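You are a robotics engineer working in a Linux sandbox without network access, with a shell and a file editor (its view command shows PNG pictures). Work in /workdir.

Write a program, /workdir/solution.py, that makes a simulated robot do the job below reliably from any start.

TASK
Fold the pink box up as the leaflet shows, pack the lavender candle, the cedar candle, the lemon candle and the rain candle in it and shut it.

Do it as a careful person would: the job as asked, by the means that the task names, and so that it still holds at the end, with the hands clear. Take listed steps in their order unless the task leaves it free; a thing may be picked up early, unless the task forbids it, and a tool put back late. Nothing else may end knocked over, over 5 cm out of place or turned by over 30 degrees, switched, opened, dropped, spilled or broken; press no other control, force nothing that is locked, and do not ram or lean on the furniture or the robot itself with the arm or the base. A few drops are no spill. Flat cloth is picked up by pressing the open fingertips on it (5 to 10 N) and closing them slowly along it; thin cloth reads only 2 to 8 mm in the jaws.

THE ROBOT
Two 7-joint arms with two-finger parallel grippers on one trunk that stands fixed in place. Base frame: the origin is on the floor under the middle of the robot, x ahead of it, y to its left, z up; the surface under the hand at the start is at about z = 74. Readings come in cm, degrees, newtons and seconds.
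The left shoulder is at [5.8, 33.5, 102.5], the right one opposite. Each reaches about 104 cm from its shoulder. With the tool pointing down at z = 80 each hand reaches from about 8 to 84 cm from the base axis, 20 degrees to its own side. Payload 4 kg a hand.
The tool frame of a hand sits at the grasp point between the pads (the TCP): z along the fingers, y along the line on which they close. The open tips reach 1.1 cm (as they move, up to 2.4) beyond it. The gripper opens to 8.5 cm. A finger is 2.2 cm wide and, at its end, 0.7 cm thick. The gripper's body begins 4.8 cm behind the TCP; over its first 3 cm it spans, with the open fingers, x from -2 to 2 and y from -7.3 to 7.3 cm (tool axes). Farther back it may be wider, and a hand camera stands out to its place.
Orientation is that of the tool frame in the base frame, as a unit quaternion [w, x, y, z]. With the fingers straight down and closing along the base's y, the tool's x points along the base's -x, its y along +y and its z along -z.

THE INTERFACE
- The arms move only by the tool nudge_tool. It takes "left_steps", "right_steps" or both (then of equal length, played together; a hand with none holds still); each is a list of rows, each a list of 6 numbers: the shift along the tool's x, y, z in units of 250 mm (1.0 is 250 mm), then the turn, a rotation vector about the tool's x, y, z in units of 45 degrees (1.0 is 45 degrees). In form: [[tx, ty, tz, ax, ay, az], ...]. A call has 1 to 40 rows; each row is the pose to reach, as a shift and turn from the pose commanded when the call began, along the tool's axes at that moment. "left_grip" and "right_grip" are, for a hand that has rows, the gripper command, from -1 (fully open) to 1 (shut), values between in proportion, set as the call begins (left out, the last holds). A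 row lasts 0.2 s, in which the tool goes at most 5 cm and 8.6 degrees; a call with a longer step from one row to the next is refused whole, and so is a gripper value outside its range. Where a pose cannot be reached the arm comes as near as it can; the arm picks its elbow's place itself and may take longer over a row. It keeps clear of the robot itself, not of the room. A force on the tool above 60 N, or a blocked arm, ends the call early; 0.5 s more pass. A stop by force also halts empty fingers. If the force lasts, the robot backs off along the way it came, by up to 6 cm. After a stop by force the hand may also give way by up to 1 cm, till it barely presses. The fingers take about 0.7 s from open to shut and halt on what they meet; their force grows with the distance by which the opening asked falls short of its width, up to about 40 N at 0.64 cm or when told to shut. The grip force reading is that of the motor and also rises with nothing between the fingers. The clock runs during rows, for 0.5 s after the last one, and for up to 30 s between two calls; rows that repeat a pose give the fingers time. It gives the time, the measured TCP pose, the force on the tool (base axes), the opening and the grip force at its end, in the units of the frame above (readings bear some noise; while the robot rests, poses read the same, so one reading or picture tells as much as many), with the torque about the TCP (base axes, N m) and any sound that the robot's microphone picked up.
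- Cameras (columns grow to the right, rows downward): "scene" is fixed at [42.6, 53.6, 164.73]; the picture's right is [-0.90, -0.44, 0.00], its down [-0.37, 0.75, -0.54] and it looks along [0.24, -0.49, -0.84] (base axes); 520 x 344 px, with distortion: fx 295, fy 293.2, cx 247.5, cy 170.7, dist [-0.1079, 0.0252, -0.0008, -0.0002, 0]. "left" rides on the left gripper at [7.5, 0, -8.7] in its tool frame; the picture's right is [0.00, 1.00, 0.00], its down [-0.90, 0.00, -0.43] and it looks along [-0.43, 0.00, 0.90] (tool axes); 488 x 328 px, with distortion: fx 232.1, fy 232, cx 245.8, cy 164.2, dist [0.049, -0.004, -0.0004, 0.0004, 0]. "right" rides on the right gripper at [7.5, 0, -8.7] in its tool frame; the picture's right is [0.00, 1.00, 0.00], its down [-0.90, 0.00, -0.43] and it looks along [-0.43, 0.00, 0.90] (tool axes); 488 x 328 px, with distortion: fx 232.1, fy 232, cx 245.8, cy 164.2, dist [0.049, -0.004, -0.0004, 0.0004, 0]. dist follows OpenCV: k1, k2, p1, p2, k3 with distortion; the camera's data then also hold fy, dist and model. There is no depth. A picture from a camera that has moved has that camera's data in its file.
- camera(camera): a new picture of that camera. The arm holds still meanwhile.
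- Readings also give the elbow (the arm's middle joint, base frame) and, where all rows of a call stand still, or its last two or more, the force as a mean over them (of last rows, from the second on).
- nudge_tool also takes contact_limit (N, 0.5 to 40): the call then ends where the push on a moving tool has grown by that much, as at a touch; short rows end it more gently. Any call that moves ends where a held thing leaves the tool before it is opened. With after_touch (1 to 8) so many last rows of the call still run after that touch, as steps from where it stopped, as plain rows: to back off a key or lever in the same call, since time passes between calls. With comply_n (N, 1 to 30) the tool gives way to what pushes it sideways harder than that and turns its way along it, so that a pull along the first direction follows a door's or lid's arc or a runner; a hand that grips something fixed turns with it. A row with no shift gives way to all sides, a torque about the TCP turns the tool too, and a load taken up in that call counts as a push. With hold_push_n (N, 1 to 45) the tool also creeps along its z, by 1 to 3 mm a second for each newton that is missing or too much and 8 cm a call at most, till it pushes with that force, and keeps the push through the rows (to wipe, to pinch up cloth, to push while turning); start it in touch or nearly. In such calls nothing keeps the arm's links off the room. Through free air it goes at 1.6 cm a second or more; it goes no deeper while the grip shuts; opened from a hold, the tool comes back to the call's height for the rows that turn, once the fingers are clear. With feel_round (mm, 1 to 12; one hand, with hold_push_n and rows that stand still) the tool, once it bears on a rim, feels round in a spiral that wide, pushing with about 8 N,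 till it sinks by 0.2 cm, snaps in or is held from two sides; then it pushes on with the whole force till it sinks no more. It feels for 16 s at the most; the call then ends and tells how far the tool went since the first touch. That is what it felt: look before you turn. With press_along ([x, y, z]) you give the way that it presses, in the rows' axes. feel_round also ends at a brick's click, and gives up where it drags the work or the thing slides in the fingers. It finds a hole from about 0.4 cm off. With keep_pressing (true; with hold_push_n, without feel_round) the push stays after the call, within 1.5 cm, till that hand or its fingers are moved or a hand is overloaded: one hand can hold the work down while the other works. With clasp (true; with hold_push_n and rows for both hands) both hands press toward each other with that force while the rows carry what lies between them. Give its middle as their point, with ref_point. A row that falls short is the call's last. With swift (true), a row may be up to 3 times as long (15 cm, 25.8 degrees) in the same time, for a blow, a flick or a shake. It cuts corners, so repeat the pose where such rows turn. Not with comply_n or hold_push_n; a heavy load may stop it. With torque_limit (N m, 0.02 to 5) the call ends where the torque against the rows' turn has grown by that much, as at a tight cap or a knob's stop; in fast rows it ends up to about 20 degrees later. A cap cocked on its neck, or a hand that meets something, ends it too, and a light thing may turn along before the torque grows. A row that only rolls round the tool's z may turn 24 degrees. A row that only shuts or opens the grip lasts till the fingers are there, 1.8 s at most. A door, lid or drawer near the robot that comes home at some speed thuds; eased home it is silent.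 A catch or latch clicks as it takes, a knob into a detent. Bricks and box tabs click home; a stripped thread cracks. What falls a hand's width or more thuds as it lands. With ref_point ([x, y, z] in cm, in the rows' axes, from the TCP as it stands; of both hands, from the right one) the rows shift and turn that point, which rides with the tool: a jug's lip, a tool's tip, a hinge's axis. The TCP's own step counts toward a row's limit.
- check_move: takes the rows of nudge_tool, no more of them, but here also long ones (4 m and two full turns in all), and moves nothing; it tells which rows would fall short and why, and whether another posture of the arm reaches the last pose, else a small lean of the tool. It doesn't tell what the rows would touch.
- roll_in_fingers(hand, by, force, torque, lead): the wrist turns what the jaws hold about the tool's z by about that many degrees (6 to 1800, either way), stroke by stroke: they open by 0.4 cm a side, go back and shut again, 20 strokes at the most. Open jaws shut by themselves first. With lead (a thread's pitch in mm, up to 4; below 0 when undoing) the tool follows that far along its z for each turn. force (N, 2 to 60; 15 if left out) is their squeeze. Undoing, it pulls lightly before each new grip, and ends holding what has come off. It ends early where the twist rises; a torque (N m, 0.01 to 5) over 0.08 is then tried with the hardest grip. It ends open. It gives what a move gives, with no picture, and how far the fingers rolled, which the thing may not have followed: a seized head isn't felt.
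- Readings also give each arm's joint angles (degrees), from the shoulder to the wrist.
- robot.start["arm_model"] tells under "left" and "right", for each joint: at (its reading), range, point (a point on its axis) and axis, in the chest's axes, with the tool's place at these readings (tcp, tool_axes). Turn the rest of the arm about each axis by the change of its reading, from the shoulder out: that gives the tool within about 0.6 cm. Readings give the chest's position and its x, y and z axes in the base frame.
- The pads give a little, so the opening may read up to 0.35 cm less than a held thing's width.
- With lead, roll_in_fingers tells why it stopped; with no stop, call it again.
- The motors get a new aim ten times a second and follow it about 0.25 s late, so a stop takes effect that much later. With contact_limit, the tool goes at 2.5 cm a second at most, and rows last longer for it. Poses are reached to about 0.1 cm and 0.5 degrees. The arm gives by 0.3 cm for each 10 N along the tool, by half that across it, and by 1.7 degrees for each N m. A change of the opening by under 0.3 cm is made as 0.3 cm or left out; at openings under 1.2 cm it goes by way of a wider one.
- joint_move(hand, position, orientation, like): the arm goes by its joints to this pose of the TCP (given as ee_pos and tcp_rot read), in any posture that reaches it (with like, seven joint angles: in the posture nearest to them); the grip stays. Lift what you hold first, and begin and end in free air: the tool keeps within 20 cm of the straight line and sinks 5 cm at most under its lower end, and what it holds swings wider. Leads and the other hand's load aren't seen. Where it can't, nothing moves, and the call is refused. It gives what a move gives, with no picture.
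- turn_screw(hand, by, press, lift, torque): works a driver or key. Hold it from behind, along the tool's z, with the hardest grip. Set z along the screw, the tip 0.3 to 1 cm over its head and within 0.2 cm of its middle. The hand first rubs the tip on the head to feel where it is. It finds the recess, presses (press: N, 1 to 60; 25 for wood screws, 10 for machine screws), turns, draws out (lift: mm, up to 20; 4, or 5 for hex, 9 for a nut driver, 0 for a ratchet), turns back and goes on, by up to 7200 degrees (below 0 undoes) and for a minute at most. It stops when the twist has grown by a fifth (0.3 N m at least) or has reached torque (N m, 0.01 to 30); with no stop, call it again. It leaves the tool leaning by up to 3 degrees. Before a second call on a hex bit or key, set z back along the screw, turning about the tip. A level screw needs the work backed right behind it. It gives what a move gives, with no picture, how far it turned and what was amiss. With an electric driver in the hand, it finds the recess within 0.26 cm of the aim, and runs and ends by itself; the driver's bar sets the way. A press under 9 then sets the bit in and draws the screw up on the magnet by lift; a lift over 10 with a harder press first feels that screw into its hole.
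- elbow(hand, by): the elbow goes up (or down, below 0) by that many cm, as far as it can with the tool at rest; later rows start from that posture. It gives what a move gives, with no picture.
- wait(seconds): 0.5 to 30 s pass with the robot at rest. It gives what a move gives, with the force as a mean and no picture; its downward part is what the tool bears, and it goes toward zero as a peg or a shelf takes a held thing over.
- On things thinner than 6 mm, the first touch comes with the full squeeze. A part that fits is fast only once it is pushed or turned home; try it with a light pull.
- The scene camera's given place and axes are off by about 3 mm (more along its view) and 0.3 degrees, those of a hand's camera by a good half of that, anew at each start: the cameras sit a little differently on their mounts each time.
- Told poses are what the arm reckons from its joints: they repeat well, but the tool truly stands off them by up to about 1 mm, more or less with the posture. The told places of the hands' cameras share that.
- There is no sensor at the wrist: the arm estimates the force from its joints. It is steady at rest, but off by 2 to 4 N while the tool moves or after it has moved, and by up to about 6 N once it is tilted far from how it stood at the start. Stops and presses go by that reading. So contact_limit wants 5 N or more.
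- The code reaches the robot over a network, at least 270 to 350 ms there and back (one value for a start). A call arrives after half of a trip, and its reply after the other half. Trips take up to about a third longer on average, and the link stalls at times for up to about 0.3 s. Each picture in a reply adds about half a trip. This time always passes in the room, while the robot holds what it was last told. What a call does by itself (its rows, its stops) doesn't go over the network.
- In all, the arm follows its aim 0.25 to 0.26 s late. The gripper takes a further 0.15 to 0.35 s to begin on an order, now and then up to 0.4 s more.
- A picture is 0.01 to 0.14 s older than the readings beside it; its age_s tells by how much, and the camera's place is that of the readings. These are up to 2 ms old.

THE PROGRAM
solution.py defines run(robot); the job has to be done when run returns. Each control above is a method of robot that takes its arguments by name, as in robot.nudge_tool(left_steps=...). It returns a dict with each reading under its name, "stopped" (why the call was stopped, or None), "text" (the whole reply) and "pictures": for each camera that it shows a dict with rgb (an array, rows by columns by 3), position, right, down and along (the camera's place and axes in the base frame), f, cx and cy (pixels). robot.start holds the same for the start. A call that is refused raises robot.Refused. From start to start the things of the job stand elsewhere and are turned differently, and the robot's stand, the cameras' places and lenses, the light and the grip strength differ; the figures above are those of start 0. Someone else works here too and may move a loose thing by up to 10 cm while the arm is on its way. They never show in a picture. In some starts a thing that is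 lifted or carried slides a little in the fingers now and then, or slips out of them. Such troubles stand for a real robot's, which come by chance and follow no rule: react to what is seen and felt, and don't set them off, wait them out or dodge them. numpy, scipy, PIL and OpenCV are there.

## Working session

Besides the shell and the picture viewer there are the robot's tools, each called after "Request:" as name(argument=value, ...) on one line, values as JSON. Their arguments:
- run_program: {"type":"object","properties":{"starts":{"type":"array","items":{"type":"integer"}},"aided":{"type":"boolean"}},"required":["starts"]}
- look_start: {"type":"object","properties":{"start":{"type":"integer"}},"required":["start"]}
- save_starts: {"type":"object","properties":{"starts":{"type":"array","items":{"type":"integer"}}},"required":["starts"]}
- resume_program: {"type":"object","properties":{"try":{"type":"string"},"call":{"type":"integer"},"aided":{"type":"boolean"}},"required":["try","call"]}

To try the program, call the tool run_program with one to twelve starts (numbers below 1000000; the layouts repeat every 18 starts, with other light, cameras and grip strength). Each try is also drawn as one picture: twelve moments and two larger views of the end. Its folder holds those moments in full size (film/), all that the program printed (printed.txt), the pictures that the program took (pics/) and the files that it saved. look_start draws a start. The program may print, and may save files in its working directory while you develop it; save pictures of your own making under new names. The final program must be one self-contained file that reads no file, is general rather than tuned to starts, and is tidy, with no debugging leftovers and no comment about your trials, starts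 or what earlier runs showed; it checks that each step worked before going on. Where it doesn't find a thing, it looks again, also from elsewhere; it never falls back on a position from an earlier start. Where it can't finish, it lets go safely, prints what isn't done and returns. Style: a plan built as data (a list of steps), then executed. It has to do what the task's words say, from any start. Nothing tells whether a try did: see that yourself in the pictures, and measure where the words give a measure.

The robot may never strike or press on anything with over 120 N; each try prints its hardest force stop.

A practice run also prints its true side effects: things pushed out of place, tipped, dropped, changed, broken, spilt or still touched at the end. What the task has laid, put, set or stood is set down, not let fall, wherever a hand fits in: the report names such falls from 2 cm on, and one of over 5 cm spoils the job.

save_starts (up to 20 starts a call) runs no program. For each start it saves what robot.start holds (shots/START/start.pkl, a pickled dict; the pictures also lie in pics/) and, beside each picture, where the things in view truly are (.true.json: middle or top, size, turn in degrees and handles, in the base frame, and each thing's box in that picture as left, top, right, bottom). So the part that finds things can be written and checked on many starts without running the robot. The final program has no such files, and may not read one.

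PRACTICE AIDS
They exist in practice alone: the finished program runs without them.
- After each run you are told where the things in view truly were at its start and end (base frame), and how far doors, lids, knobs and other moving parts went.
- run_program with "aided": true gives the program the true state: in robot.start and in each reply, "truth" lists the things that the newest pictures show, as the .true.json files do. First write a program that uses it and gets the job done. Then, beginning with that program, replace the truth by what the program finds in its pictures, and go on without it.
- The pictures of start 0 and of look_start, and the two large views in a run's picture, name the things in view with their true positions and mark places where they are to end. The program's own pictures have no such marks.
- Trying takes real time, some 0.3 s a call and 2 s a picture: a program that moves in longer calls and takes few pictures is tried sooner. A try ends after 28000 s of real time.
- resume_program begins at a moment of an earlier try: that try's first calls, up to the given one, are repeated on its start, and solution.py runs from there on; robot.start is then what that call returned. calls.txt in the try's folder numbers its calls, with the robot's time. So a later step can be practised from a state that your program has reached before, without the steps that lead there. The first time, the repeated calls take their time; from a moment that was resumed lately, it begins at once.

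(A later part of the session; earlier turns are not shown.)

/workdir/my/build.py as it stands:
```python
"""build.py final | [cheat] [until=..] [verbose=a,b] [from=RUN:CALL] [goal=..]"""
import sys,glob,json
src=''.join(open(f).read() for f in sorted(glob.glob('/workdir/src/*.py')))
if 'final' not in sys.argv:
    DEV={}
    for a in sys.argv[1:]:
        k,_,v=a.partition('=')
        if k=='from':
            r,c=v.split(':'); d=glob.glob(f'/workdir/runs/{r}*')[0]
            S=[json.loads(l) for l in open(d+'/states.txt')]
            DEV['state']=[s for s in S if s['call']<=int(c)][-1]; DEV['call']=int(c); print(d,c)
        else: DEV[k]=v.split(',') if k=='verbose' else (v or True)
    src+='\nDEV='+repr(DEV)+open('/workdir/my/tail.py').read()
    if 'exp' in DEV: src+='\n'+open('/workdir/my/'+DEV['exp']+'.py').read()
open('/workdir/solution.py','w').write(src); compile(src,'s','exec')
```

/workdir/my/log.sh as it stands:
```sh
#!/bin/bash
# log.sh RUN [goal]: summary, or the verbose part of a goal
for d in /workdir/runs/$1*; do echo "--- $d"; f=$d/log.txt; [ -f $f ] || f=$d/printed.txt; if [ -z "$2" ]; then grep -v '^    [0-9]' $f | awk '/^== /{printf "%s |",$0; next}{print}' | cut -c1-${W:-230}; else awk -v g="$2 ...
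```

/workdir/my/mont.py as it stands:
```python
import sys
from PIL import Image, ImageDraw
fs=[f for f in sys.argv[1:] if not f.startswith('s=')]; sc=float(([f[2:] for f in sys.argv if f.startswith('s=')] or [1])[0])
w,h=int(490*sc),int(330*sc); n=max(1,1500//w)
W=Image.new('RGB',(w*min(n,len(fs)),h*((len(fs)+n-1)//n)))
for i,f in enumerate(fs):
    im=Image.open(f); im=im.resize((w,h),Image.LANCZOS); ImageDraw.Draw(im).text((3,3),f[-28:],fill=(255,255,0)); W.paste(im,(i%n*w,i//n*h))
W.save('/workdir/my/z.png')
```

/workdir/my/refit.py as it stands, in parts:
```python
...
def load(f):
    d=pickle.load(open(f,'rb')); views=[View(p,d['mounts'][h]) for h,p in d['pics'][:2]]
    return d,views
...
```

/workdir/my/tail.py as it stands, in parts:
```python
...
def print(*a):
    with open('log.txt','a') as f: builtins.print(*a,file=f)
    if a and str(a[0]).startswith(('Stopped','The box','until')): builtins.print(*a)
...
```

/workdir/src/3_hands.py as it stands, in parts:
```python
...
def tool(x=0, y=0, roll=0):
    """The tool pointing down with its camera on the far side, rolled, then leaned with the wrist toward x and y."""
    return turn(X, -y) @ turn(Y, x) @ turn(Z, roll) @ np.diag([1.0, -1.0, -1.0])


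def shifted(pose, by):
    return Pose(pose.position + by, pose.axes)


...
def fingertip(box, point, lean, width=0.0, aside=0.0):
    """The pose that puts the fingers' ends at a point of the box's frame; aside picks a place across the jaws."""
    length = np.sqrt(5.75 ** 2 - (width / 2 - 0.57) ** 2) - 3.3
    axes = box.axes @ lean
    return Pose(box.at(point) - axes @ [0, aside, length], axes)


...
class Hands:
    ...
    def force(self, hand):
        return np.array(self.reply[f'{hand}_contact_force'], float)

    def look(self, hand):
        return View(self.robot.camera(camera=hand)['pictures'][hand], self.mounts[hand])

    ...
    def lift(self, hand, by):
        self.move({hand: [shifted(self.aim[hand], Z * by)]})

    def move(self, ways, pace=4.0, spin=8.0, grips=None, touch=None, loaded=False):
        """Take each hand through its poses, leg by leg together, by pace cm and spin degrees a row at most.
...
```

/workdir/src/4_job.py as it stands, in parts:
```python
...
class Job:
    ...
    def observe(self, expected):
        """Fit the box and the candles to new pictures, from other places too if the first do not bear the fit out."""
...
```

Request:
run_program(starts=[19,21,22,23,25,26,28,30], aided=true)

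```text
start 19: the program ran to its end; ended at 923 s after 390 calls; force stops 0; side effects: none; picture: runs/051_start19/film.png
truly, at the start (base frame, cm): pink box middle [64.4, -0.4, 74.1], turned 170.0 degrees; lavender candle middle [66.2, 28.5, 75.7], turned 82.0 degrees; pink box inside top [64.3, -0.5, 74.3], turned 170.0 degrees; cedar candle middle [63.3, 38.9, 75.7], turned 65.0 degrees; lemon candle middle [83.5, -35.9, 75.7], turned 74.0 degrees; rain candle middle [67.9, -40.1, 75.7], turned 178.0 degrees; pink box right lid wing middle [50.9, -20.6, 74.1], turned to 0.0 degrees (shut 90.0, open 0.0); pink box right back ear middle [51.9, -9.5, 74.1], turned to 0.0 degrees (shut 90.0, open 0.0); pink box right front ear middle [55.8, 12.6, 74.1], turned to -0.0 degrees (shut 90.0, open 0.0); pink box lid middle [60.5, -21.9, 74.1], turned to 0.0 degrees (shut 90.0, open 0.0); pink box inner wall middle [67.3, 16.3, 74.1], turned to -0.0 degrees (shut 90.0, open 0.0); pink box wall top middle [66.8, 13.5, 74.1], turned to -0.0 degrees (shut 90.0, open 0.0); pink box back wall middle [62.4, -11.4, 74.1], turned to -0.0 degrees (shut 90.0, open 0.0); pink box right side middle [53.8, 1.5, 74.1], turned to -0.0 degrees (shut 90.0, open 0.0); pink box front wall middle [66.3, 10.7, 74.1], turned to -0.0 degrees (shut 90.0, open 0.0); pink box lid flap middle [58.7, -32.0, 74.1], turned to 0.0 degrees (shut 90.0, open 0.0)
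truly, at the end (base frame, cm): pink box middle [58.6, 2.9, 74.1], turned 179.0 degrees; lavender candle middle [61.9, 5.8, 76.0], turned 141.0 degrees; pink box inside top [58.6, 2.8, 74.3], turned 179.0 degrees; cedar candle middle [55.6, 6.1, 76.0], turned 19.0 degrees; lemon candle middle [61.8, -0.3, 76.0], turned 28.0 degrees; rain candle middle [55.4, -0.2, 76.0], turned -137.0 degrees; pink box wall top middle [58.7, 11.3, 79.3], turned to 87.1 degrees (shut 90.0, open 0.0); pink box left front ear middle [63.9, 11.2, 76.7], turned to 89.6 degrees (shut 90.0, open 0.0); pink box inner wall middle [58.7, 10.9, 76.8], turned to 92.1 degrees (shut 90.0, open 0.0); pink box front wall middle [58.7, 11.6, 76.7], turned to 89.4 degrees (shut 90.0, open 0.0); pink box right lid wing middle [50.5, -19.2, 76.3], turned to 90.1 degrees (shut 90.0, open 0.0); pink box left side middle [66.7, 2.8, 76.7], turned to 89.0 degrees (shut 90.0, open 0.0); pink box lid middle [58.2, -19.0, 74.3], turned to 1.3 degrees (shut 90.0, open 0.0); pink box right back ear middle [53.0, -6.1, 76.7], turned to 74.6 degrees (shut 90.0, open 0.0); pink box left lid wing middle [65.9, -19.4, 76.3], turned to 90.2 degrees (shut 90.0, open 0.0); pink box lid flap middle [58.1, -28.6, 76.0], turned to 42.1 degrees (shut 90.0, open 0.0)
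truly, parts that move: pink box right lid wing turns from 90 (shut) to 0 (open) degrees: 0 at the start, 0 to 172 on the way, 90.1 at the end; pink box right back ear turns from 90 (shut) to 0 (open) degrees: 0 at the start, -72 to 172 on the way, 74.6 at the end; pink box right front ear turns from 90 (shut) to 0 (open) degrees: -0 at the start, -72 to 166.9 on the way, 89.6 at the end; pink box lid turns from 90 (shut) to 0 (open) degrees: 0 at the start, -0.1 to 18 on the way, 1.3 at the end; pink box inner wall turns from 90 (shut) to 0 (open) degrees: -0 at the start, -0 to 109.1 on the way, 92.1 at the end; pink box wall top turns from 90 (shut) to 0 (open) degrees: -0 at the start, -0 to 107.3 on the way, 87.1 at the end; pink box back wall turns from 90 (shut) to 0 (open) degrees: -0 at the start, -0.1 to 90.5 on the way, 0 at the end; pink box right side turns from 90 (shut) to 0 (open) degrees: -0 at the start, -0 to 159.4 on the way, 90.1 at the end
Stopped at: shut the lid. Not done: shut the lid

start 21: the program ran to its end; ended at 824 s after 360 calls; force stops 0; side effects: none; picture: runs/051_start21/film.png
truly, at the start (base frame, cm): pink box middle [66.5, 3.5, 74.1], turned 168.0 degrees; lavender candle middle [69.1, 36.0, 75.7], turned 100.0 degrees; pink box inside top [66.5, 3.3, 74.3], turned 168.0 degrees; cedar candle middle [85.8, 29.5, 75.7], turned -109.0 degrees; lemon candle middle [74.7, -33.9, 75.7], turned -125.0 degrees; rain candle middle [82.9, -31.3, 75.7], turned -11.0 degrees; pink box right front ear middle [58.4, 16.7, 74.1], turned to -0.0 degrees (shut 90.0, open 0.0); pink box right side middle [56.0, 5.7, 74.1], turned to -0.0 degrees (shut 90.0, open 0.0); pink box wall top middle [69.5, 17.3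, 74.1], turned to -0.0 degrees (shut 90.0, open 0.0); pink box inner wall middle [70.1, 20.0, 74.1], turned to -0.0 degrees (shut 90.0, open 0.0); pink box front wall middle [68.9, 14.4, 74.1], turned to -0.0 degrees (shut 90.0, open 0.0); pink box right back ear middle [53.7, -5.2, 74.1], turned to 0.0 degrees (shut 90.0, open 0.0); pink box left front ear middle [79.3, 12.2, 74.1], turned to -0.0 degrees (shut 90.0, open 0.0)
truly, at the end (base frame, cm): pink box middle [63.9, 0.1, 74.1], turned 180.0 degrees; pink box wall top middle [63.9, 8.4, 79.3], turned to 80.5 degrees (shut 90.0, open 0.0); pink box lid flap middle [63.9, 7.6, 77.4], turned to 88.0 degrees (shut 90.0, open 0.0); pink box lid middle [63.9, -0.6, 79.4], turned to 91.6 degrees (shut 90.0, open 0.0); pink box inner wall middle [63.9, 8.1, 76.8], turned to 98.6 degrees (shut 90.0, open 0.0); pink box front wall middle [63.9, 8.8, 76.7], turned to 89.5 degrees (shut 90.0, open 0.0); pink box left lid wing middle [71.6, -0.3, 77.4], turned to 90.8 degrees (shut 90.0, open 0.0); pink box right lid wing middle [56.1, -0.2, 77.4], turned to 87.9 degrees (shut 90.0, open 0.0); pink box left side middle [72.1, 0.0, 76.7], turned to 89.2 degrees (shut 90.0, open 0.0); pink box back wall middle [63.8, -8.7, 76.7], turned to 87.4 degrees (shut 90.0, open 0.0); pink box right side middle [55.7, 0.1, 76.7], turned to 89.2 degrees (shut 90.0, open 0.0); pink box left back ear middle [69.2, -8.3, 76.7], turned to 89.5 degrees (shut 90.0, open 0.0); leaflet middle [105.8, 7.7, 87.3], turned -75.0 degrees
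truly, parts that move: pink box right front ear turns from 90 (shut) to 0 (open) degrees: -0 at the start, -63.4 to 169.4 on the way, 89.6 at the end; pink box right side turns from 90 (shut) to 0 (open) degrees: -0 at the start, -0 to 157 on the way, 89.2 at the end; pink box wall top turns from 90 (shut) to 0 (open) degrees: -0 at the start, -0 to 109.6 on the way, 80.5 at the end; pink box inner wall turns from 90 (shut) to 0 (open) degrees: -0 at the start, -0 to 103.2 on the way, 98.6 at the end; pink box front wall turns from 90 (shut) to 0 (open) degrees: -0 at the start, -0 to 90.2 on the way, 89.5 at the end; pink box right back ear turns from 90 (shut) to 0 (open) degrees: 0 at the start, -63.4 to 166.1 on the way, 89.5 at the end; pink box left front ear turns from 90 (shut) to 0 (open) degrees: -0 at the start, -37.8 to 166.3 on the way, 89.6 at the end; pink box lid flap turns from 90 (shut) to 0 (open) degrees: 0 at the start, 0 to 107.1 on the way, 88 at the end
The box is folded, packed and shut. 360 822.8

start 22: the program ran to its end; ended at 894 s after 378 calls; force stops 0; side effects: none; picture: runs/051_start22/film.png
truly, at the start (base frame, cm): pink box middle [66.2, 3.5, 74.2], turned -172.0 degrees; lavender candle middle [53.6, 21.9, 75.7], turned 134.0 degrees; pink box inside top [66.2, 3.4, 74.3], turned -172.0 degrees; cedar candle middle [54.4, 31.2, 75.7], turned 59.0 degrees; lemon candle middle [51.6, -37.6, 75.7], turned 8.0 degrees; rain candle middle [72.6, -42.1, 75.7], turned 3.0 degrees; pink box right lid wing middle [59.6, -19.8, 74.1], turned to 0.0 degrees (shut 90.0, open 0.0); pink box lid flap middle [70.5, -28.3, 74.2], turned to 0.0 degrees (shut 90.0, open 0.0); pink box lid middle [69.2, -18.2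, 74.1], turned to 0.0 degrees (shut 90.0, open 0.0); pink box right back ear middle [57.1, -9.0, 74.2], turned to 0.0 degrees (shut 90.0, open 0.0); pink box right front ear middle [54.1, 13.2, 74.2], turned to 0.0 degrees (shut 90.0, open 0.0); pink box back wall middle [67.7, -7.6, 74.2], turned to -0.0 degrees (shut 90.0, open 0.0); pink box right side middle [55.6, 2.1, 74.2], turned to 0.0 degrees (shut 90.0, open 0.0); pink box left lid wing middle [78.8, -17.2, 74.1], turned to 0.0 degrees (shut 90.0, open 0.0); pink box wall top middle [64.3, 17.5, 74.1], turned to 0.0 degrees (shut 90.0, open 0.0); pink box inner wall middle [63.9, 20.3, 74.1], turned to 0.0 degrees (shut 90.0, open 0.0)
truly, at the end (base frame, cm): pink box middle [58.7, 0.5, 74.1], turned -179.0 degrees; pink box wall top middle [58.7, 8.8, 79.3], turned to 87.6 degrees (shut 90.0, open 0.0); pink box lid flap middle [58.7, 8.0, 77.5], turned to 88.1 degrees (shut 90.0, open 0.0); pink box lid middle [58.7, -0.2, 79.4], turned to 91.4 degrees (shut 90.0, open 0.0); pink box inner wall middle [58.7, 8.5, 76.8], turned to 91.6 degrees (shut 90.0, open 0.0); pink box front wall middle [58.7, 9.2, 76.7], turned to 89.4 degrees (shut 90.0, open 0.0); pink box left lid wing middle [66.4, 0.2, 77.4], turned to 90.5 degrees (shut 90.0, open 0.0); pink box left side middle [66.9, 0.6, 76.7], turned to 89.5 degrees (shut 90.0, open 0.0); pink box back wall middle [58.8, -8.3, 76.7], turned to 87.4 degrees (shut 90.0, open 0.0); pink box right lid wing middle [51.0, 0.1, 77.4], turned to 90.4 degrees (shut 90.0, open 0.0); pink box right side middle [50.5, 0.4, 76.7], turned to 89.3 degrees (shut 90.0, open 0.0); leaflet middle [99.7, 5.0, 87.3], turned -80.0 degrees
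truly, parts that move: pink box right lid wing turns from 90 (shut) to 0 (open) degrees: 0 at the start, 0 to 172 on the way, 90.4 at the end; pink box lid flap turns from 90 (shut) to 0 (open) degrees: 0 at the start, 0 to 109.5 on the way, 88.1 at the end; pink box lid turns from 90 (shut) to 0 (open) degrees: 0 at the start, -0.1 to 91.4 on the way, 91.4 at the end; pink box right back ear turns from 90 (shut) to 0 (open) degrees: 0 at the start, -69.7 to 167.9 on the way, 89.4 at the end; pink box right front ear turns from 90 (shut) to 0 (open) degrees: 0 at the start, -69.7 to 167.6 on the way, 89.6 at the end; pink box back wall turns from 90 (shut) to 0 (open) degrees: -0 at the start, -0 to 90.5 on the way, 87.4 at the end; pink box right side turns from 90 (shut) to 0 (open) degrees: 0 at the start, 0 to 158.8 on the way, 89.3 at the end; pink box left lid wing turns from 90 (shut) to 0 (open) degrees: 0 at the start, 0 to 172 on the way, 90.5 at the end
The box is folded, packed and shut. 378 892.8

start 23: the program ran to its end; ended at 866 s after 365 calls; force stops 0; side effects: none; picture: runs/051_start23/film.png
truly, at the start (base frame, cm): pink box middle [67.7, 6.4, 74.1], turned 170.0 degrees; lavender candle middle [59.4, 33.2, 75.7], turned -179.0 degrees; pink box inside top [67.7, 6.2, 74.3], turned 170.0 degrees; cedar candle middle [72.8, 36.8, 75.7], turned 10.0 degrees; lemon candle middle [60.3, -31.0, 75.7], turned 118.0 degrees; rain candle middle [66.3, -42.3, 75.7], turned 75.0 degrees; pink box right lid wing middle [54.2, -13.8, 74.1], turned to 0.0 degrees (shut 90.0, open 0.0); pink box right front ear middle [59.2, 19.4, 74.1], turned to -0.0 degrees (shut 90.0, open 0.0); pink box lid flap middle [62.0,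 -25.2, 74.1], turned to 0.0 degrees (shut 90.0, open 0.0); pink box lid middle [63.8, -15.2, 74.1], turned to 0.0 degrees (shut 90.0, open 0.0); pink box right back ear middle [55.2, -2.7, 74.1], turned to 0.0 degrees (shut 90.0, open 0.0); pink box right side middle [57.2, 8.3, 74.1], turned to -0.0 degrees (shut 90.0, open 0.0); pink box back wall middle [65.7, -4.6, 74.1], turned to -0.0 degrees (shut 90.0, open 0.0); pink box inner wall middle [70.8, 23.1, 74.1], turned to -0.0 degrees (shut 90.0, open 0.0); pink box wall top middle [70.3, 20.3, 74.1], turned to -0.0 degrees (shut 90.0, open 0.0); pink box front wall middle [69.7, 17.5, 74.1], turned to -0.0 degrees (shut 90.0, open 0.0)
truly, at the end (base frame, cm): pink box middle [63.7, 1.4, 74.1], turned 179.0 degrees; pink box wall top middle [63.9, 9.7, 79.3], turned to 85.5 degrees (shut 90.0, open 0.0); pink box lid flap middle [63.9, 8.9, 77.3], turned to 87.7 degrees (shut 90.0, open 0.0); pink box lid middle [63.7, 0.6, 79.3], turned to 91.9 degrees (shut 90.0, open 0.0); pink box inner wall middle [63.9, 9.3, 76.8], turned to 93.7 degrees (shut 90.0, open 0.0); pink box front wall middle [63.9, 10.0, 76.7], turned to 89.4 degrees (shut 90.0, open 0.0); pink box left lid wing middle [71.4, 0.8, 77.4], turned to 90.0 degrees (shut 90.0, open 0.0); pink box right lid wing middle [55.9, 1.1, 77.4], turned to 88.4 degrees (shut 90.0, open 0.0); pink box left side middle [71.9, 1.2, 76.7], turned to 89.3 degrees (shut 90.0, open 0.0); pink box right side middle [55.5, 1.5, 76.7], turned to 89.2 degrees (shut 90.0, open 0.0); pink box back wall middle [63.5, -7.4, 76.7], turned to 87.5 degrees (shut 90.0, open 0.0); pink box left back ear middle [68.9, -7.1, 76.7], turned to 89.4 degrees (shut 90.0, open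 0.0); leaflet middle [102.6, 7.6, 87.3], turned -88.0 degrees
truly, parts that move: pink box right lid wing turns from 90 (shut) to 0 (open) degrees: 0 at the start, 0 to 168.4 on the way, 88.4 at the end; pink box right front ear turns from 90 (shut) to 0 (open) degrees: -0 at the start, -70.5 to 166.8 on the way, 89.6 at the end; pink box lid flap turns from 90 (shut) to 0 (open) degrees: 0 at the start, 0 to 107.7 on the way, 87.7 at the end; pink box lid turns from 90 (shut) to 0 (open) degrees: 0 at the start, -0.5 to 91.9 on the way, 91.9 at the end; pink box right back ear turns from 90 (shut) to 0 (open) degrees: 0 at the start, -70.4 to 167.4 on the way, 89.5 at the end; pink box right side turns from 90 (shut) to 0 (open) degrees: -0 at the start, -0 to 158.8 on the way, 89.2 at the end; pink box back wall turns from 90 (shut) to 0 (open) degrees: -0 at the start, -0 to 90.5 on the way, 87.5 at the end; pink box inner wall turns from 90 (shut) to 0 (open) degrees: -0 at the start, -0 to 108 on the way, 93.7 at the end
The box is folded, packed and shut. 365 864.6

start 25: the program ran to its end; ended at 930 s after 386 calls; force stops 0; side effects: none; picture: runs/051_start25/film.png
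truly, at the start (base frame, cm): pink box middle [65.5, 11.1, 74.1], turned 177.0 degrees; lavender candle middle [55.8, 34.4, 75.7], turned 112.0 degrees; pink box inside top [65.5, 10.9, 74.3], turned 177.0 degrees; cedar candle middle [61.7, 48.0, 75.7], turned -95.0 degrees; lemon candle middle [77.0, -25.0, 75.7], turned -106.0 degrees; rain candle middle [70.8, -37.6, 75.7], turned 93.0 degrees; pink box right lid wing middle [54.6, -10.6, 74.1], turned to 0.0 degrees (shut 90.0, open 0.0); pink box lid middle [64.3, -10.8, 74.1], turned to 0.0 degrees (shut 90.0, open 0.0); pink box right back ear middle [54.2, 0.5, 74.1], turned to 0.0 degrees (shut 90.0, open 0.0); pink box right front ear middle [55.4, 22.9, 74.1], turned to -0.0 degrees (shut 90.0, open 0.0); pink box lid flap middle [63.7, -21.0, 74.1], turned to 0.0 degrees (shut 90.0, open 0.0); pink box back wall middle [64.9, -0.1, 74.1], turned to -0.0 degrees (shut 90.0, open 0.0); pink box right side middle [54.8, 11.7, 74.1], turned to -0.0 degrees (shut 90.0, open 0.0); pink box left lid wing middle [73.9, -11.7, 74.1], turned to 0.0 degrees (shut 90.0, open 0.0); pink box front wall middle [66.1, 22.3, 74.1], turned to -0.0 degrees (shut 90.0, open 0.0); pink box wall top middle [66.3, 25.2, 74.1], turned to -0.0 degrees (shut 90.0, open 0.0)
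truly, at the end (base frame, cm): pink box middle [58.7, 1.2, 74.1], turned -179.0 degrees; pink box wall top middle [58.6, 9.6, 79.3], turned to 85.1 degrees (shut 90.0, open 0.0); pink box lid middle [58.7, 0.5, 79.2], turned to 92.6 degrees (shut 90.0, open 0.0); pink box lid flap middle [58.6, 8.7, 77.1], turned to 87.1 degrees (shut 90.0, open 0.0); pink box inner wall middle [58.6, 9.2, 76.8], turned to 94.1 degrees (shut 90.0, open 0.0); pink box front wall middle [58.6, 9.9, 76.7], turned to 89.5 degrees (shut 90.0, open 0.0); pink box left lid wing middle [66.4, 0.9, 77.2], turned to 89.9 degrees (shut 90.0, open 0.0); pink box left side middle [66.9, 1.3, 76.7], turned to 89.3 degrees (shut 90.0, open 0.0); pink box back wall middle [58.8, -7.6, 76.7], turned to 87.5 degrees (shut 90.0, open 0.0); pink box right lid wing middle [51.0, 0.7, 77.2], turned to 89.4 degrees (shut 90.0, open 0.0); pink box right side middle [50.5, 1.1, 76.7], turned to 89.3 degrees (shut 90.0, open 0.0); leaflet middle [92.3, 4.7, 87.3], turned -89.0 degrees
truly, parts that move: pink box right lid wing turns from 90 (shut) to 0 (open) degrees: 0 at the start, 0 to 169.9 on the way, 89.4 at the end; pink box lid turns from 90 (shut) to 0 (open) degrees: 0 at the start, -0.2 to 92.6 on the way, 92.6 at the end; pink box right back ear turns from 90 (shut) to 0 (open) degrees: 0 at the start, -67.9 to 167.5 on the way, 89.5 at the end; pink box right front ear turns from 90 (shut) to 0 (open) degrees: -0 at the start, -67.9 to 167.6 on the way, 89.6 at the end; pink box lid flap turns from 90 (shut) to 0 (open) degrees: 0 at the start, 0 to 109.2 on the way, 87.1 at the end; pink box back wall turns from 90 (shut) to 0 (open) degrees: -0 at the start, -0.1 to 90.5 on the way, 87.5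 at the end; pink box right side turns from 90 (shut) to 0 (open) degrees: -0 at the start, -0 to 158.4 on the way, 89.3 at the end; pink box left lid wing turns from 90 (shut) to 0 (open) degrees: 0 at the start, 0 to 171.6 on the way, 89.9 at the end
The box is folded, packed and shut. 386 928.5

start 26: the program ran to its end; ended at 957 s after 428 calls; force stops 0; side effects: none; picture: runs/051_start26/film.png
truly, at the start (base frame, cm): pink box middle [65.4, 14.7, 74.1], turned 168.0 degrees; lavender candle middle [70.8, 36.5, 75.7], turned 96.0 degrees; pink box inside top [65.3, 14.5, 74.3], turned 168.0 degrees; cedar candle middle [77.9, 44.9, 75.7], turned -177.0 degrees; lemon candle middle [71.7, -29.3, 75.7], turned -24.0 degrees; rain candle middle [60.4, -41.9, 75.7], turned -88.0 degrees; pink box lid flap middle [58.7, -16.8, 74.1], turned to 0.0 degrees (shut 90.0, open 0.0); pink box right lid wing middle [51.3, -5.1, 74.1], turned to 0.0 degrees (shut 90.0, open 0.0); pink box lid middle [60.8, -6.8, 74.1], turned to 0.0 degrees (shut 90.0, open 0.0); pink box right front ear middle [57.2, 27.9, 74.1], turned to -0.0 degrees (shut 90.0, open 0.0); pink box right side middle [54.9, 16.9, 74.1], turned to -0.0 degrees (shut 90.0, open 0.0); pink box left lid wing middle [70.2, -9.1, 74.1], turned to 0.0 degrees (shut 90.0, open 0.0); pink box right back ear middle [52.6, 6.0, 74.1], turned to 0.0 degrees (shut 90.0, open 0.0); pink box back wall middle [63.0, 3.7, 74.1], turned to -0.0 degrees (shut 90.0, open 0.0); pink box front wall middle [67.7, 25.7, 74.1], turned to -0.0 degrees (shut 90.0, open 0.0); pink box wall top middle [68.3, 28.5, 74.1], turned to -0.0 degrees (shut 90.0, open 0.0)
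truly, at the end (base frame, cm): pink box middle [63.9, 0.9, 74.1], turned 180.0 degrees; pink box wall top middle [63.9, 9.3, 79.3], turned to 88.3 degrees (shut 90.0, open 0.0); pink box lid flap middle [63.9, 8.5, 77.4], turned to 88.1 degrees (shut 90.0, open 0.0); pink box lid middle [63.9, 0.2, 79.4], turned to 91.5 degrees (shut 90.0, open 0.0); pink box inner wall middle [63.9, 8.9, 76.8], turned to 90.9 degrees (shut 90.0, open 0.0); pink box front wall middle [63.9, 9.6, 76.7], turned to 89.4 degrees (shut 90.0, open 0.0); pink box left lid wing middle [71.6, 0.5, 77.4], turned to 89.9 degrees (shut 90.0, open 0.0); pink box right lid wing middle [56.2, 0.6, 77.4], turned to 88.9 degrees (shut 90.0, open 0.0); pink box left side middle [72.0, 0.9, 76.7], turned to 90.0 degrees (shut 90.0, open 0.0); pink box right side middle [55.7, 1.0, 76.7], turned to 89.3 degrees (shut 90.0, open 0.0); pink box back wall middle [63.8, -7.8, 76.7], turned to 87.5 degrees (shut 90.0, open 0.0); leaflet middle [99.1, 16.0, 87.3], turned -85.0 degrees
truly, parts that move: pink box lid flap turns from 90 (shut) to 0 (open) degrees: 0 at the start, 0 to 109.1 on the way, 88.1 at the end; pink box right lid wing turns from 90 (shut) to 0 (open) degrees: 0 at the start, 0 to 169.2 on the way, 88.9 at the end; pink box lid turns from 90 (shut) to 0 (open) degrees: 0 at the start, -0.5 to 91.5 on the way, 91.5 at the end; pink box right front ear turns from 90 (shut) to 0 (open) degrees: -0 at the start, -69.1 to 168.9 on the way, 89.6 at the end; pink box right side turns from 90 (shut) to 0 (open) degrees: -0 at the start, -0 to 158.7 on the way, 89.3 at the end; pink box left lid wing turns from 90 (shut) to 0 (open) degrees: 0 at the start, 0 to 171.7 on the way, 89.9 at the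 end; pink box right back ear turns from 90 (shut) to 0 (open) degrees: 0 at the start, -69.1 to 167.5 on the way, 89.7 at the end; pink box back wall turns from 90 (shut) to 0 (open) degrees: -0 at the start, -0 to 90.5 on the way, 87.5 at the end
The box is folded, packed and shut. 428 955.4

start 28: the program ran to its end; ended at 834 s after 363 calls; force stops 0; side effects: none; picture: runs/051_start28/film.png
truly, at the start (base frame, cm): pink box middle [64.6, -3.1, 74.1], turned -177.0 degrees; lavender candle middle [86.5, 25.5, 75.7], turned 28.0 degrees; pink box inside top [64.6, -3.3, 74.3], turned -177.0 degrees; cedar candle middle [58.1, 25.6, 75.7], turned -113.0 degrees; lemon candle middle [64.0, -40.7, 75.7], turned -112.0 degrees; rain candle middle [82.6, -47.8, 75.7], turned 115.0 degrees; pink box right lid wing middle [56.1, -25.9, 74.1], turned to 0.0 degrees (shut 90.0, open 0.0); pink box right back ear middle [54.5, -14.9, 74.1], turned to 0.0 degrees (shut 90.0, open 0.0); pink box lid middle [65.8, -25.0, 74.1], turned to 0.0 degrees (shut 90.0, open 0.0); pink box right front ear middle [53.4, 7.5, 74.1], turned to -0.0 degrees (shut 90.0, open 0.0); pink box inner wall middle [63.7, 13.8, 74.1], turned to -0.0 degrees (shut 90.0, open 0.0); pink box lid flap middle [66.3, -35.3, 74.1], turned to 0.0 degrees (shut 90.0, open 0.0); pink box back wall middle [65.2, -14.3, 74.1], turned to -0.0 degrees (shut 90.0, open 0.0); pink box wall top middle [63.9, 11.0, 74.1], turned to -0.0 degrees (shut 90.0, open 0.0); pink box front wall middle [64.0, 8.1, 74.1], turned to -0.0 degrees (shut 90.0, open 0.0); pink box right side middle [53.9, -3.7, 74.1], turned to -0.0 degrees (shut 90.0, open 0.0)
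truly, at the end (base frame, cm): pink box middle [63.8, 0.1, 74.1], turned 180.0 degrees; pink box wall top middle [63.8, 8.5, 79.3], turned to 85.1 degrees (shut 90.0, open 0.0); pink box lid middle [63.8, -0.6, 79.2], turned to 92.1 degrees (shut 90.0, open 0.0); pink box lid flap middle [63.8, 7.7, 77.1], turned to 87.6 degrees (shut 90.0, open 0.0); pink box inner wall middle [63.8, 8.1, 76.8], turned to 94.0 degrees (shut 90.0, open 0.0); pink box front wall middle [63.8, 8.8, 76.7], turned to 89.5 degrees (shut 90.0, open 0.0); pink box left lid wing middle [71.5, -0.2, 77.3], turned to 90.8 degrees (shut 90.0, open 0.0); pink box right lid wing middle [56.1, -0.2, 77.3], turned to 88.6 degrees (shut 90.0, open 0.0); pink box left side middle [72.0, 0.1, 76.7], turned to 90.0 degrees (shut 90.0, open 0.0); pink box back wall middle [63.8, -8.6, 76.7], turned to 87.9 degrees (shut 90.0, open 0.0); pink box right side middle [55.6, 0.1, 76.7], turned to 89.2 degrees (shut 90.0, open 0.0); pink box left back ear middle [69.1, -8.2, 76.7], turned to 89.5 degrees (shut 90.0, open 0.0); leaflet middle [103.5, -9.4, 87.3], turned -107.0 degrees
truly, parts that move: pink box right lid wing turns from 90 (shut) to 0 (open) degrees: 0 at the start, 0 to 169.1 on the way, 88.6 at the end; pink box right back ear turns from 90 (shut) to 0 (open) degrees: 0 at the start, -67.7 to 168.6 on the way, 89.4 at the end; pink box lid turns from 90 (shut) to 0 (open) degrees: 0 at the start, -0.1 to 92.1 on the way, 92.1 at the end; pink box right front ear turns from 90 (shut) to 0 (open) degrees: -0 at the start, -67.8 to 167.3 on the way, 89.6 at the end; pink box inner wall turns from 90 (shut) to 0 (open) degrees: -0 at the start, -0 to 109.5 on the way, 94 at the end; pink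 box lid flap turns from 90 (shut) to 0 (open) degrees: 0 at the start, 0 to 108.5 on the way, 87.6 at the end; pink box back wall turns from 90 (shut) to 0 (open) degrees: -0 at the start, -0 to 90.5 on the way, 87.9 at the end; pink box wall top turns from 90 (shut) to 0 (open) degrees: -0 at the start, -0 to 105.9 on the way, 85.1 at the end
The box is folded, packed and shut. 363 833.1

start 30: the program ran to its end; ended at 460 s after 214 calls; force stops 0; side effects: none; picture: runs/051_start30/film.png
truly, at the start (base frame, cm): pink box middle [62.1, 6.8, 74.1], turned -174.0 degrees; lavender candle middle [56.4, 50.4, 75.7], turned 175.0 degrees; pink box inside top [62.1, 6.6, 74.3], turned -174.0 degrees; cedar candle middle [50.9, 40.4, 75.7], turned -89.0 degrees; lemon candle middle [53.9, -26.7, 75.7], turned 18.0 degrees; rain candle middle [87.0, -22.9, 75.7], turned 93.0 degrees; pink box right lid wing middle [54.9, -16.4, 74.1], turned to 0.0 degrees (shut 90.0, open 0.0); pink box right back ear middle [52.7, -5.5, 74.1], turned to 0.0 degrees (shut 90.0, open 0.0); pink box lid middle [64.5, -15.0, 74.1], turned to 0.0 degrees (shut 90.0, open 0.0); pink box back wall middle [63.3, -4.4, 74.1], turned to -0.0 degrees (shut 90.0, open 0.0); pink box right front ear middle [50.2, 16.8, 74.1], turned to -0.0 degrees (shut 90.0, open 0.0); pink box lid flap middle [65.6, -25.2, 74.1], turned to 0.0 degrees (shut 90.0, open 0.0); pink box inner wall middle [60.2, 23.7, 74.1], turned to -0.0 degrees (shut 90.0, open 0.0); pink box wall top middle [60.6, 20.8, 74.1], turned to -0.0 degrees (shut 90.0, open 0.0); pink box right side middle [51.4, 5.6, 74.1], turned to 0.0 degrees (shut 90.0, open 0.0); pink box front wall middle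 [60.9, 18.0, 74.1], turned to -0.0 degrees (shut 90.0, open 0.0)
truly, at the end (base frame, cm): pink box middle [52.7, 0.5, 74.1], turned 179.0 degrees; lavender candle middle [56.4, 50.4, 75.7], turned 175.0 degrees; pink box inside top [52.7, 0.3, 74.3], turned 179.0 degrees; cedar candle middle [50.9, 40.4, 75.7], turned -89.0 degrees; lemon candle middle [59.1, -42.5, 75.7], turned 17.0 degrees; pink box wall top middle [52.8, 8.9, 79.4], turned to 70.2 degrees (shut 90.0, open 0.0); pink box left front ear middle [58.1, 8.8, 76.8], turned to 89.6 degrees (shut 90.0, open 0.0); pink box inner wall middle [52.8, 8.4, 77.0], turned to 107.2 degrees (shut 90.0, open 0.0); pink box front wall middle [52.9, 9.2, 76.7], turned to 89.7 degrees (shut 90.0, open 0.0); pink box right front ear middle [47.6, 8.9, 76.8], turned to 89.6 degrees (shut 90.0, open 0.0); pink box left side middle [61.0, 0.4, 76.7], turned to 88.3 degrees (shut 90.0, open 0.0); pink box lid middle [52.4, -21.4, 74.1], turned to -0.0 degrees (shut 90.0, open 0.0); pink box right back ear middle [47.2, -7.7, 76.8], turned to 90.0 degrees (shut 90.0, open 0.0); pink box right lid wing middle [42.7, -21.6, 74.2], turned to 0.0 degrees (shut 90.0, open 0.0); pink box right side middle [44.5, 0.6, 76.7], turned to 88.3 degrees (shut 90.0, open 0.0); pink box left back ear middle [58.0, -7.9, 76.8], turned to 89.5 degrees (shut 90.0, open 0.0)
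truly, parts that move: pink box right lid wing turns from 90 (shut) to 0 (open) degrees: 0 at the start, 0 to 0 on the way, 0 at the end; pink box right back ear turns from 90 (shut) to 0 (open) degrees: 0 at the start, -70.8 to 167.3 on the way, 90 at the end; pink box lid turns from 90 (shut) to 0 (open) degrees: 0 at the start, -0.2 to 0 on the way, -0 at the end; pink box back wall turns from 90 (shut) to 0 (open) degrees: -0 at the start, -0 to 13.9 on the way, -0 at the end; pink box right front ear turns from 90 (shut) to 0 (open) degrees: -0 at the start, -70.8 to 168.1 on the way, 89.6 at the end; pink box lid flap turns from 90 (shut) to 0 (open) degrees: 0 at the start, 0 to 0 on the way, 0 at the end; pink box inner wall turns from 90 (shut) to 0 (open) degrees: -0 at the start, -0 to 109.3 on the way, 107.2 at the end; pink box wall top turns from 90 (shut) to 0 (open) degrees: -0 at the start, -0 to 110.7 on the way, 70.2 at the end
Stopped at: press the tabs home. Not done: press the tabs home
```

```bash
cd /workdir; W=210 bash my/log.sh 051_start19 | sed -n '/tabs/,$p' | grep -v 'pack the' ; W=210 bash my/log.sh 051_start30 | sed -n '/near side/,$p'; for s in 21 22 23 25 26 28; do W=200 bash my/log.sh 051_start$s | grep -E 'click|flap' | cut -c1-200; done
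```

```text
== 174 press the tabs home |   >> 176 nudge_tool ['heard: click, click']
  #180 t398 look x1 r0.95 cpu0.5 E14 F24/3 (52.7 -0.4 -0.7) in 4.3/3.7 err(0.07 0.01 0.2) WT=90/87 IW=90/92 
== 180 raise the back wall |  #191 t434 look x1 r0.94 cpu2.1 E14 F20/7 (52.8 -0.3 -0.4) in 4.3/4.0 err(0.08 0.02 0.1) BW=32/32 LID=6/5 
== 191 kink the far wing |  #202 t475 look x1 r0.93 cpu0.4 E28 F4/17 (52.9 -0.3 -0.2) in 4.4/4.1 err(0.10 0.03 -0.0) BW=25/26 FG=23/22 
== 202 fold up the near wing |  #212 t506 look x1 r0.93 cpu0.5 E30 F5/18 (53.4 -0.3 -0.7) in 5.0/4.4 err(0.08 0.03 0.3) NG=92/90 
== 212 fold up the far wing |  #222 t534 look x1 r0.94 cpu0.5 E30 F20/4 (53.4 -0.3 -0.8) in 5.1/4.4 err(0.10 0.02 0.2) FG=91/90 
== 222 crease the flap |  #232 t560 look x1 r0.93 cpu0.5 E30 F16/4 (53.6 -0.5 -1.0) in 5.3/4.5 err(0.09 0.02 0.1) FLAP=55/55 
== 232 push the tray back onto the table |  #240 t576 look x1 r0.93 cpu0.3 E28 F3/4 (59.2 -0.7 0.2) in 10.6/10.7 err(0.07 -0.01 0.1)  
  #313 t728 look x1 r0.93 cpu0.6 E38 F3/5 (58.6 3.0 -0.8) in 10.3/9.6 err(0.08 0.02 0.1) BW=1/2 NBE=76/75 
== 327 shut the lid |  #348 t809 look x1 r0.93 cpu2.2 E52 F4/3 (58.7 3.0 -0.8) in 10.3/9.6 err(0.09 0.06 0.1) BW=-1/0 LID=3/1 FLAP=42/26 
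== 348 shut the lid |  #368 t862 look x1 r0.92 cpu2.2 E41 F4/4 (58.6 3.0 -0.8) in 10.3/9.6 err(0.08 0.06 0.0) BW=-1/0 LID=2/1 FLAP=42/26 
== 368 shut the lid |  #388 t916 look x1 r0.92 cpu2.1 E41 F4/3 (58.6 3.0 -0.8) in 10.3/9.6 err(0.08 0.02 0.3) BW=-2/0 LID=4/1 FLAP=42/26 
Stopped at: shut the lid. Not done: shut the lid
== 47 fold up the near side |  #58 t127 look x1 r0.92 cpu2.2 E32 F15/21 (52.9 0.3 3.0) in 3.8/6.1 err(-0.08 -0.01 0.1) NS=84/83 NFE=-35/-34 NBE=-33/-34  !R4:5
== 58 drag the blank to the edge |  #65 t141 look x1 r0.91 cpu0.4 E25 F9/13 (51.8 0.3 0.0) in 3.4/3.4 err(-0.10 -0.01 -0.1)  
== 65 fold up the far side |  #75 t167 look x1 r0.96 cpu2.3 E25 F20/20 (51.4 0.4 3.5) in 2.2/4.9 err(-0.07 0.01 -0.1) FS=83/82 FFE=-35/-34 FBE=-33/-34 
== 75 turn in the back ears |  #95 t220 look x1 r0.94 cpu1.7 E32 F15/4 (51.4 0.3 3.6) in 2.2/5.0 err(-0.07 -0.03 0.0) NBE=90/90 FBE=90/90 
== 95 turn in the front ears |  #115 t270 look x1 r0.94 cpu1.7 E25 F3/19 (51.5 0.4 3.9) in 2.2/5.2 err(-0.09 -0.05 0.1) NFE=93/90 FFE=89/88 
== 115 drag the blank to the edge |  #122 t285 look x1 r0.94 cpu0.4 E24 F11/13 (52.4 0.3 -0.8) in 4.2/3.6 err(-0.08 -0.00 -0.1)  
== 122 crease the inner wall |  #141 t326 look x1 r0.94 cpu0.6 E53 F6/15 (52.5 0.3 -0.9) in 4.3/3.6 err(-0.09 0.00 -0.0) WT=51/55 IW=22/14 
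== 141 lift the front wall |  #155 t353 look x1 r0.93 cpu0.5 E50 F5/19 (52.6 0.3 -0.8) in 4.4/3.8 err(-0.06 -0.03 -0.1) FW=34/34 WT=51/56 IW=22/14 
== 155 roll the front wall over the ears |   >> 165 nudge_tool ['stopped in row 3 (left hand): the held thing left the tool']
  #176 t392 look x1 r0.93 cpu1.5 E36 F4/19 (52.6 0.6 -0.7) in 4.3/3.8 err(-0.08 0.03 -0.0) FW=90/90 WT=75/70 IW=102/109 NS=89/88 FS=89/88 FFE=86/90 
== 176 press the tabs home |  #188 t414 look x1 r0.93 cpu0.8 E16 F27/3 (52.6 0.5 -0.7) in 4.3/3.8 err(-0.07 -0.00 -0.1) WT=90/70 IW=90/108 
== 188 press the tabs home |  #200 t434 look x1 r0.94 cpu0.5 E16 F26/2 (52.6 0.5 -0.8) in 4.4/3.8 err(-0.07 0.01 -0.1) WT=90/70 IW=90/108 NFE=86/90 
== 200 press the tabs home |  #212 t455 look x1 r0.93 cpu0.5 E16 F26/3 (52.7 0.5 -0.8) in 4.4/3.8 err(-0.08 0.00 0.0) WT=90/70 IW=87/107 NFE=85/90 
Stopped at: press the tabs home. Not done: press the tabs home
   >> 191 nudge_tool ['heard: click, click']
== 240 crease the flap |  #250 t588 look x1 r0.89 cpu0.5 E28 F15/4 (58.9 0.2 -1.4) in 5.8/4.7 err(-0.03 -0.11 -0.2) IW=106/99 FLAP=53/53 FFE=81/90 
== 214 press the tabs home |   >> 216 nudge_tool ['heard: click, click']
== 269 crease the flap |  #279 t677 look x1 r0.90 cpu0.5 E30 F19/4 (52.6 0.1 0.0) in 4.2/4.2 err(-0.11 0.05 0.0) BW=25/25 FLAP=57/56 FFE=80/90 
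== 221 press the tabs home |   >> 223 nudge_tool ['heard: click, click']
== 269 crease the flap |  #279 t669 look x1 r0.92 cpu0.5 E28 F13/4 (59.3 0.6 -1.9) in 6.3/4.8 err(-0.11 -0.01 -0.1) WT=90/85 IW=87/94 LID=4/0 FLAP=55/55 FFE=80/90 
== 210 press the tabs home |   >> 212 nudge_tool ['heard: click, click']
== 258 crease the flap |  #268 t645 look x1 r0.90 cpu0.5 E31 F13/4 (53.3 0.7 0.2) in 4.8/4.9 err(0.01 0.00 0.2) WT=92/85 FLAP=56/55 
== 217 press the tabs home |   >> 219 nudge_tool ['heard: click, click']
== 272 crease the flap |  #282 t663 look x1 r0.91 cpu0.5 E29 F10/5 (58.7 0.9 -1.3) in 5.6/4.5 err(-0.06 0.03 0.0) FLAP=54/55 
== 195 press the tabs home |   >> 197 nudge_tool ['heard: click, click']
== 243 crease the flap |  #253 t603 look x1 r0.90 cpu0.5 E27 F13/5 (58.6 -0.1 -0.4) in 5.3/4.9 err(0.04 0.07 0.1) WT=90/85 IW=87/94 FLAP=57/55 NFE=84/90 FFE=83/90 
```

```bash
cd /workdir; W=210 bash my/log.sh 051_start19 | sed -n '/push the tray/,/shut/p' | head -12; grep -o '"call": [0-9]*, "step": [0-9]*\|"lemon": [^]]*]' runs/051_start19/states.txt | tail -18 | paste - - ; sed -n 296,314p runs/051_start19/calls.txt | tr '\n' ';'
```

```text
== 232 push the tray back onto the table |  #240 t576 look x1 r0.93 cpu0.3 E28 F3/4 (59.2 -0.7 0.2) in 10.6/10.7 err(0.07 -0.01 0.1)  
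== 240 pack the lavender candle |  #254 t605 look x1 r0.91 cpu0.3 E37 F6/3 (59.1 -0.5 0.4) in 10.5/10.7 err(0.08 -0.01 0.1)  
== 254 pack the cedar candle |  #269 t636 look x1 r0.91 cpu0.3 E42 F4/2 (59.1 -0.5 0.5) in 10.5/10.7 err(0.05 0.00 0.1)  
== 269 pack the lemon candle |  #282 t663 look x1 r0.91 cpu0.4 E38 F3/4 (59.1 -0.6 0.4) in 10.5/10.7 err(0.06 -0.01 0.1)  
== 282 pack the lemon candle |  #296 t695 look x1 r0.91 cpu0.3 E38 F3/4 (59.1 -0.5 0.5) in 10.5/10.7 err(0.06 -0.00 0.1)  
== 296 pack the rain candle |   >> 307 nudge_tool ['stopped in row 14 (right hand): touch']
  #313 t728 look x1 r0.93 cpu0.6 E38 F3/5 (58.6 3.0 -0.8) in 10.3/9.6 err(0.08 0.02 0.1) BW=1/2 NBE=76/75 
== 313 pack the rain candle |  #327 t756 look x1 r0.92 cpu0.3 E40 F3/3 (58.6 3.0 -0.8) in 10.2/9.6 err(0.06 0.01 0.1)  
== 327 shut the lid |  #348 t809 look x1 r0.93 cpu2.2 E52 F4/3 (58.7 3.0 -0.8) in 10.3/9.6 err(0.09 0.06 0.1) BW=-1/0 LID=3/1 FLAP=42/26 
"call": 240, "step": 16	"lemon": [83.60337153083178, -35.90125567762737, 74.0]
"call": 254, "step": 17	"lemon": [83.60337153083178, -35.90125567762737, 74.0]
"call": 269, "step": 18	"lemon": [83.60337153083178, -35.90125567762737, 74.0]
"call": 282, "step": 18	"lemon": [74.06161250101536, -48.5, 74.0]
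"call": 296, "step": 19	"lemon": [62.27264905940334, -3.926584150348517, 74.0]
"call": 313, "step": 19	"lemon": [61.780080892867694, -0.4332339528596885, 74.0]
"call": 327, "step": 20	"lemon": [61.77420029422601, -0.49374652379928446, 74.0]
"call": 348, "step": 20	"lemon": [61.736638886109496, -0.5008047248862941, 74.0]
"call": 368, "step": 20	"lemon": [61.740387081645515, -0.48587420107898777, 74.0]
296 695.9 s camera;297 699.1 s nudge_tool;298 699.5 s camera;299 701.3 s nudge_tool;300 703.3 s nudge_tool;301 703.6 s camera;302 704.8 s nudge_tool;303 707.5 s nudge_tool;304 709.8 s nudge_tool;305 714.5 s nudge_tool;306 715.9 s nudge_tool;307 719.4 s nudge_tool;308 721.1 s nudge_tool;309 723.5 s nudge_tool;310 726.0 s nudge_tool;311 728.0 s nudge_tool;312 728.4 s camera;313 728.8 s camera;314 732.6 s nudge_tool;
```

```bash
cd /workdir; grep -o '"rain": [^]]*]' runs/051_start19/states.txt | tail -7|head -4; python3 - <<'E'
import pickle
for n in (282,296,313):
    d=pickle.load(open(f'runs/051_start19/look_{n:04d}.pkl','rb'))
    print(n,d['truth'].get('rain candle'),d['truth'].get('lemon candle')['centre'])
E
cd runs/051_start19/pics; L=$(ls *.png | sort -n | tail -20 | head -12); echo $L; python3 /workdir/my/mont.py $(echo $L | cut -d' ' -f1-9) s=0.8
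```

```text
"rain": [68.06820164329415, -40.19388318844929, 74.0]
"rain": [68.06820164329415, -40.19388318844929, 74.0]
"rain": [68.06820164329415, -40.19388318844929, 74.0]
"rain": [55.864004989439024, -3.6329361152269795, 74.0]
282 {'name': 'rain candle', 'centre': [67.9, -40.1, 75.7], 'size': [5.1, 5.1, 3.4], 'yaw': 178.0, 'tilt': 0, 'foot_top_z': [74.0, 77.4]} [74.0, -48.5, 75.7]
296 {'name': 'rain candle', 'centre': [67.9, -40.1, 75.7], 'size': [5.1, 5.1, 3.4], 'yaw': 178.0, 'tilt': 0, 'foot_top_z': [74.0, 77.4]} [62.3, -3.7, 76.0]
313 {'name': 'rain candle', 'centre': [55.8, -3.8, 76.0], 'size': [5.1, 5.1, 3.4], 'yaw': -136.0, 'tilt': 0, 'foot_top_z': [74.3, 77.7]} [61.8, -0.3, 76.0]
315_right.png 317_right.png 328_left.png 329_right.png 331_right.png 343_left.png 344_right.png 346_right.png 349_right.png 361_left.png 362_right.png 364_right.png
```

View /workdir/my/z.png

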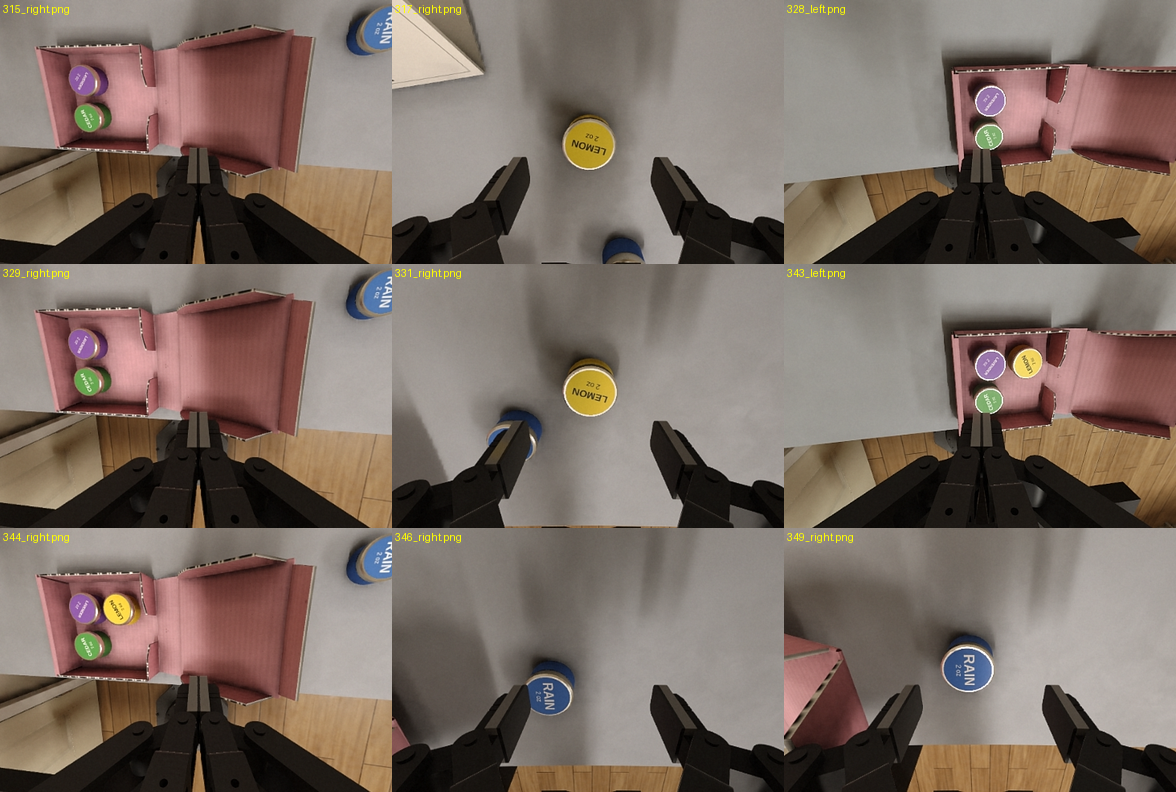

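```bash
cd /workdir; cat > my/x1.py <<'E'
def experiment(job):
    hands, box = job.hands, job.box
    above = fingertip(box, (0, 8.2, 6.3), tool())
    hands.move({'left': [shifted(above, 4 * Z), above]})
    for d in (1.2,1.6,2.1,2.4,2.7,3.0,3.3):
        hands.move({'left': [shifted(above, -d * Z)]}, pace=0.2)
        hands.look('right')
        if hands.force('left')[2]>48: break
    hands.lift('left', 6)
    hands.look('right')
    job.observe({})
E
python3 my/build.py from=051_start30:176 exp=x1
```

```text
/workdir/runs/051_start30 176
```

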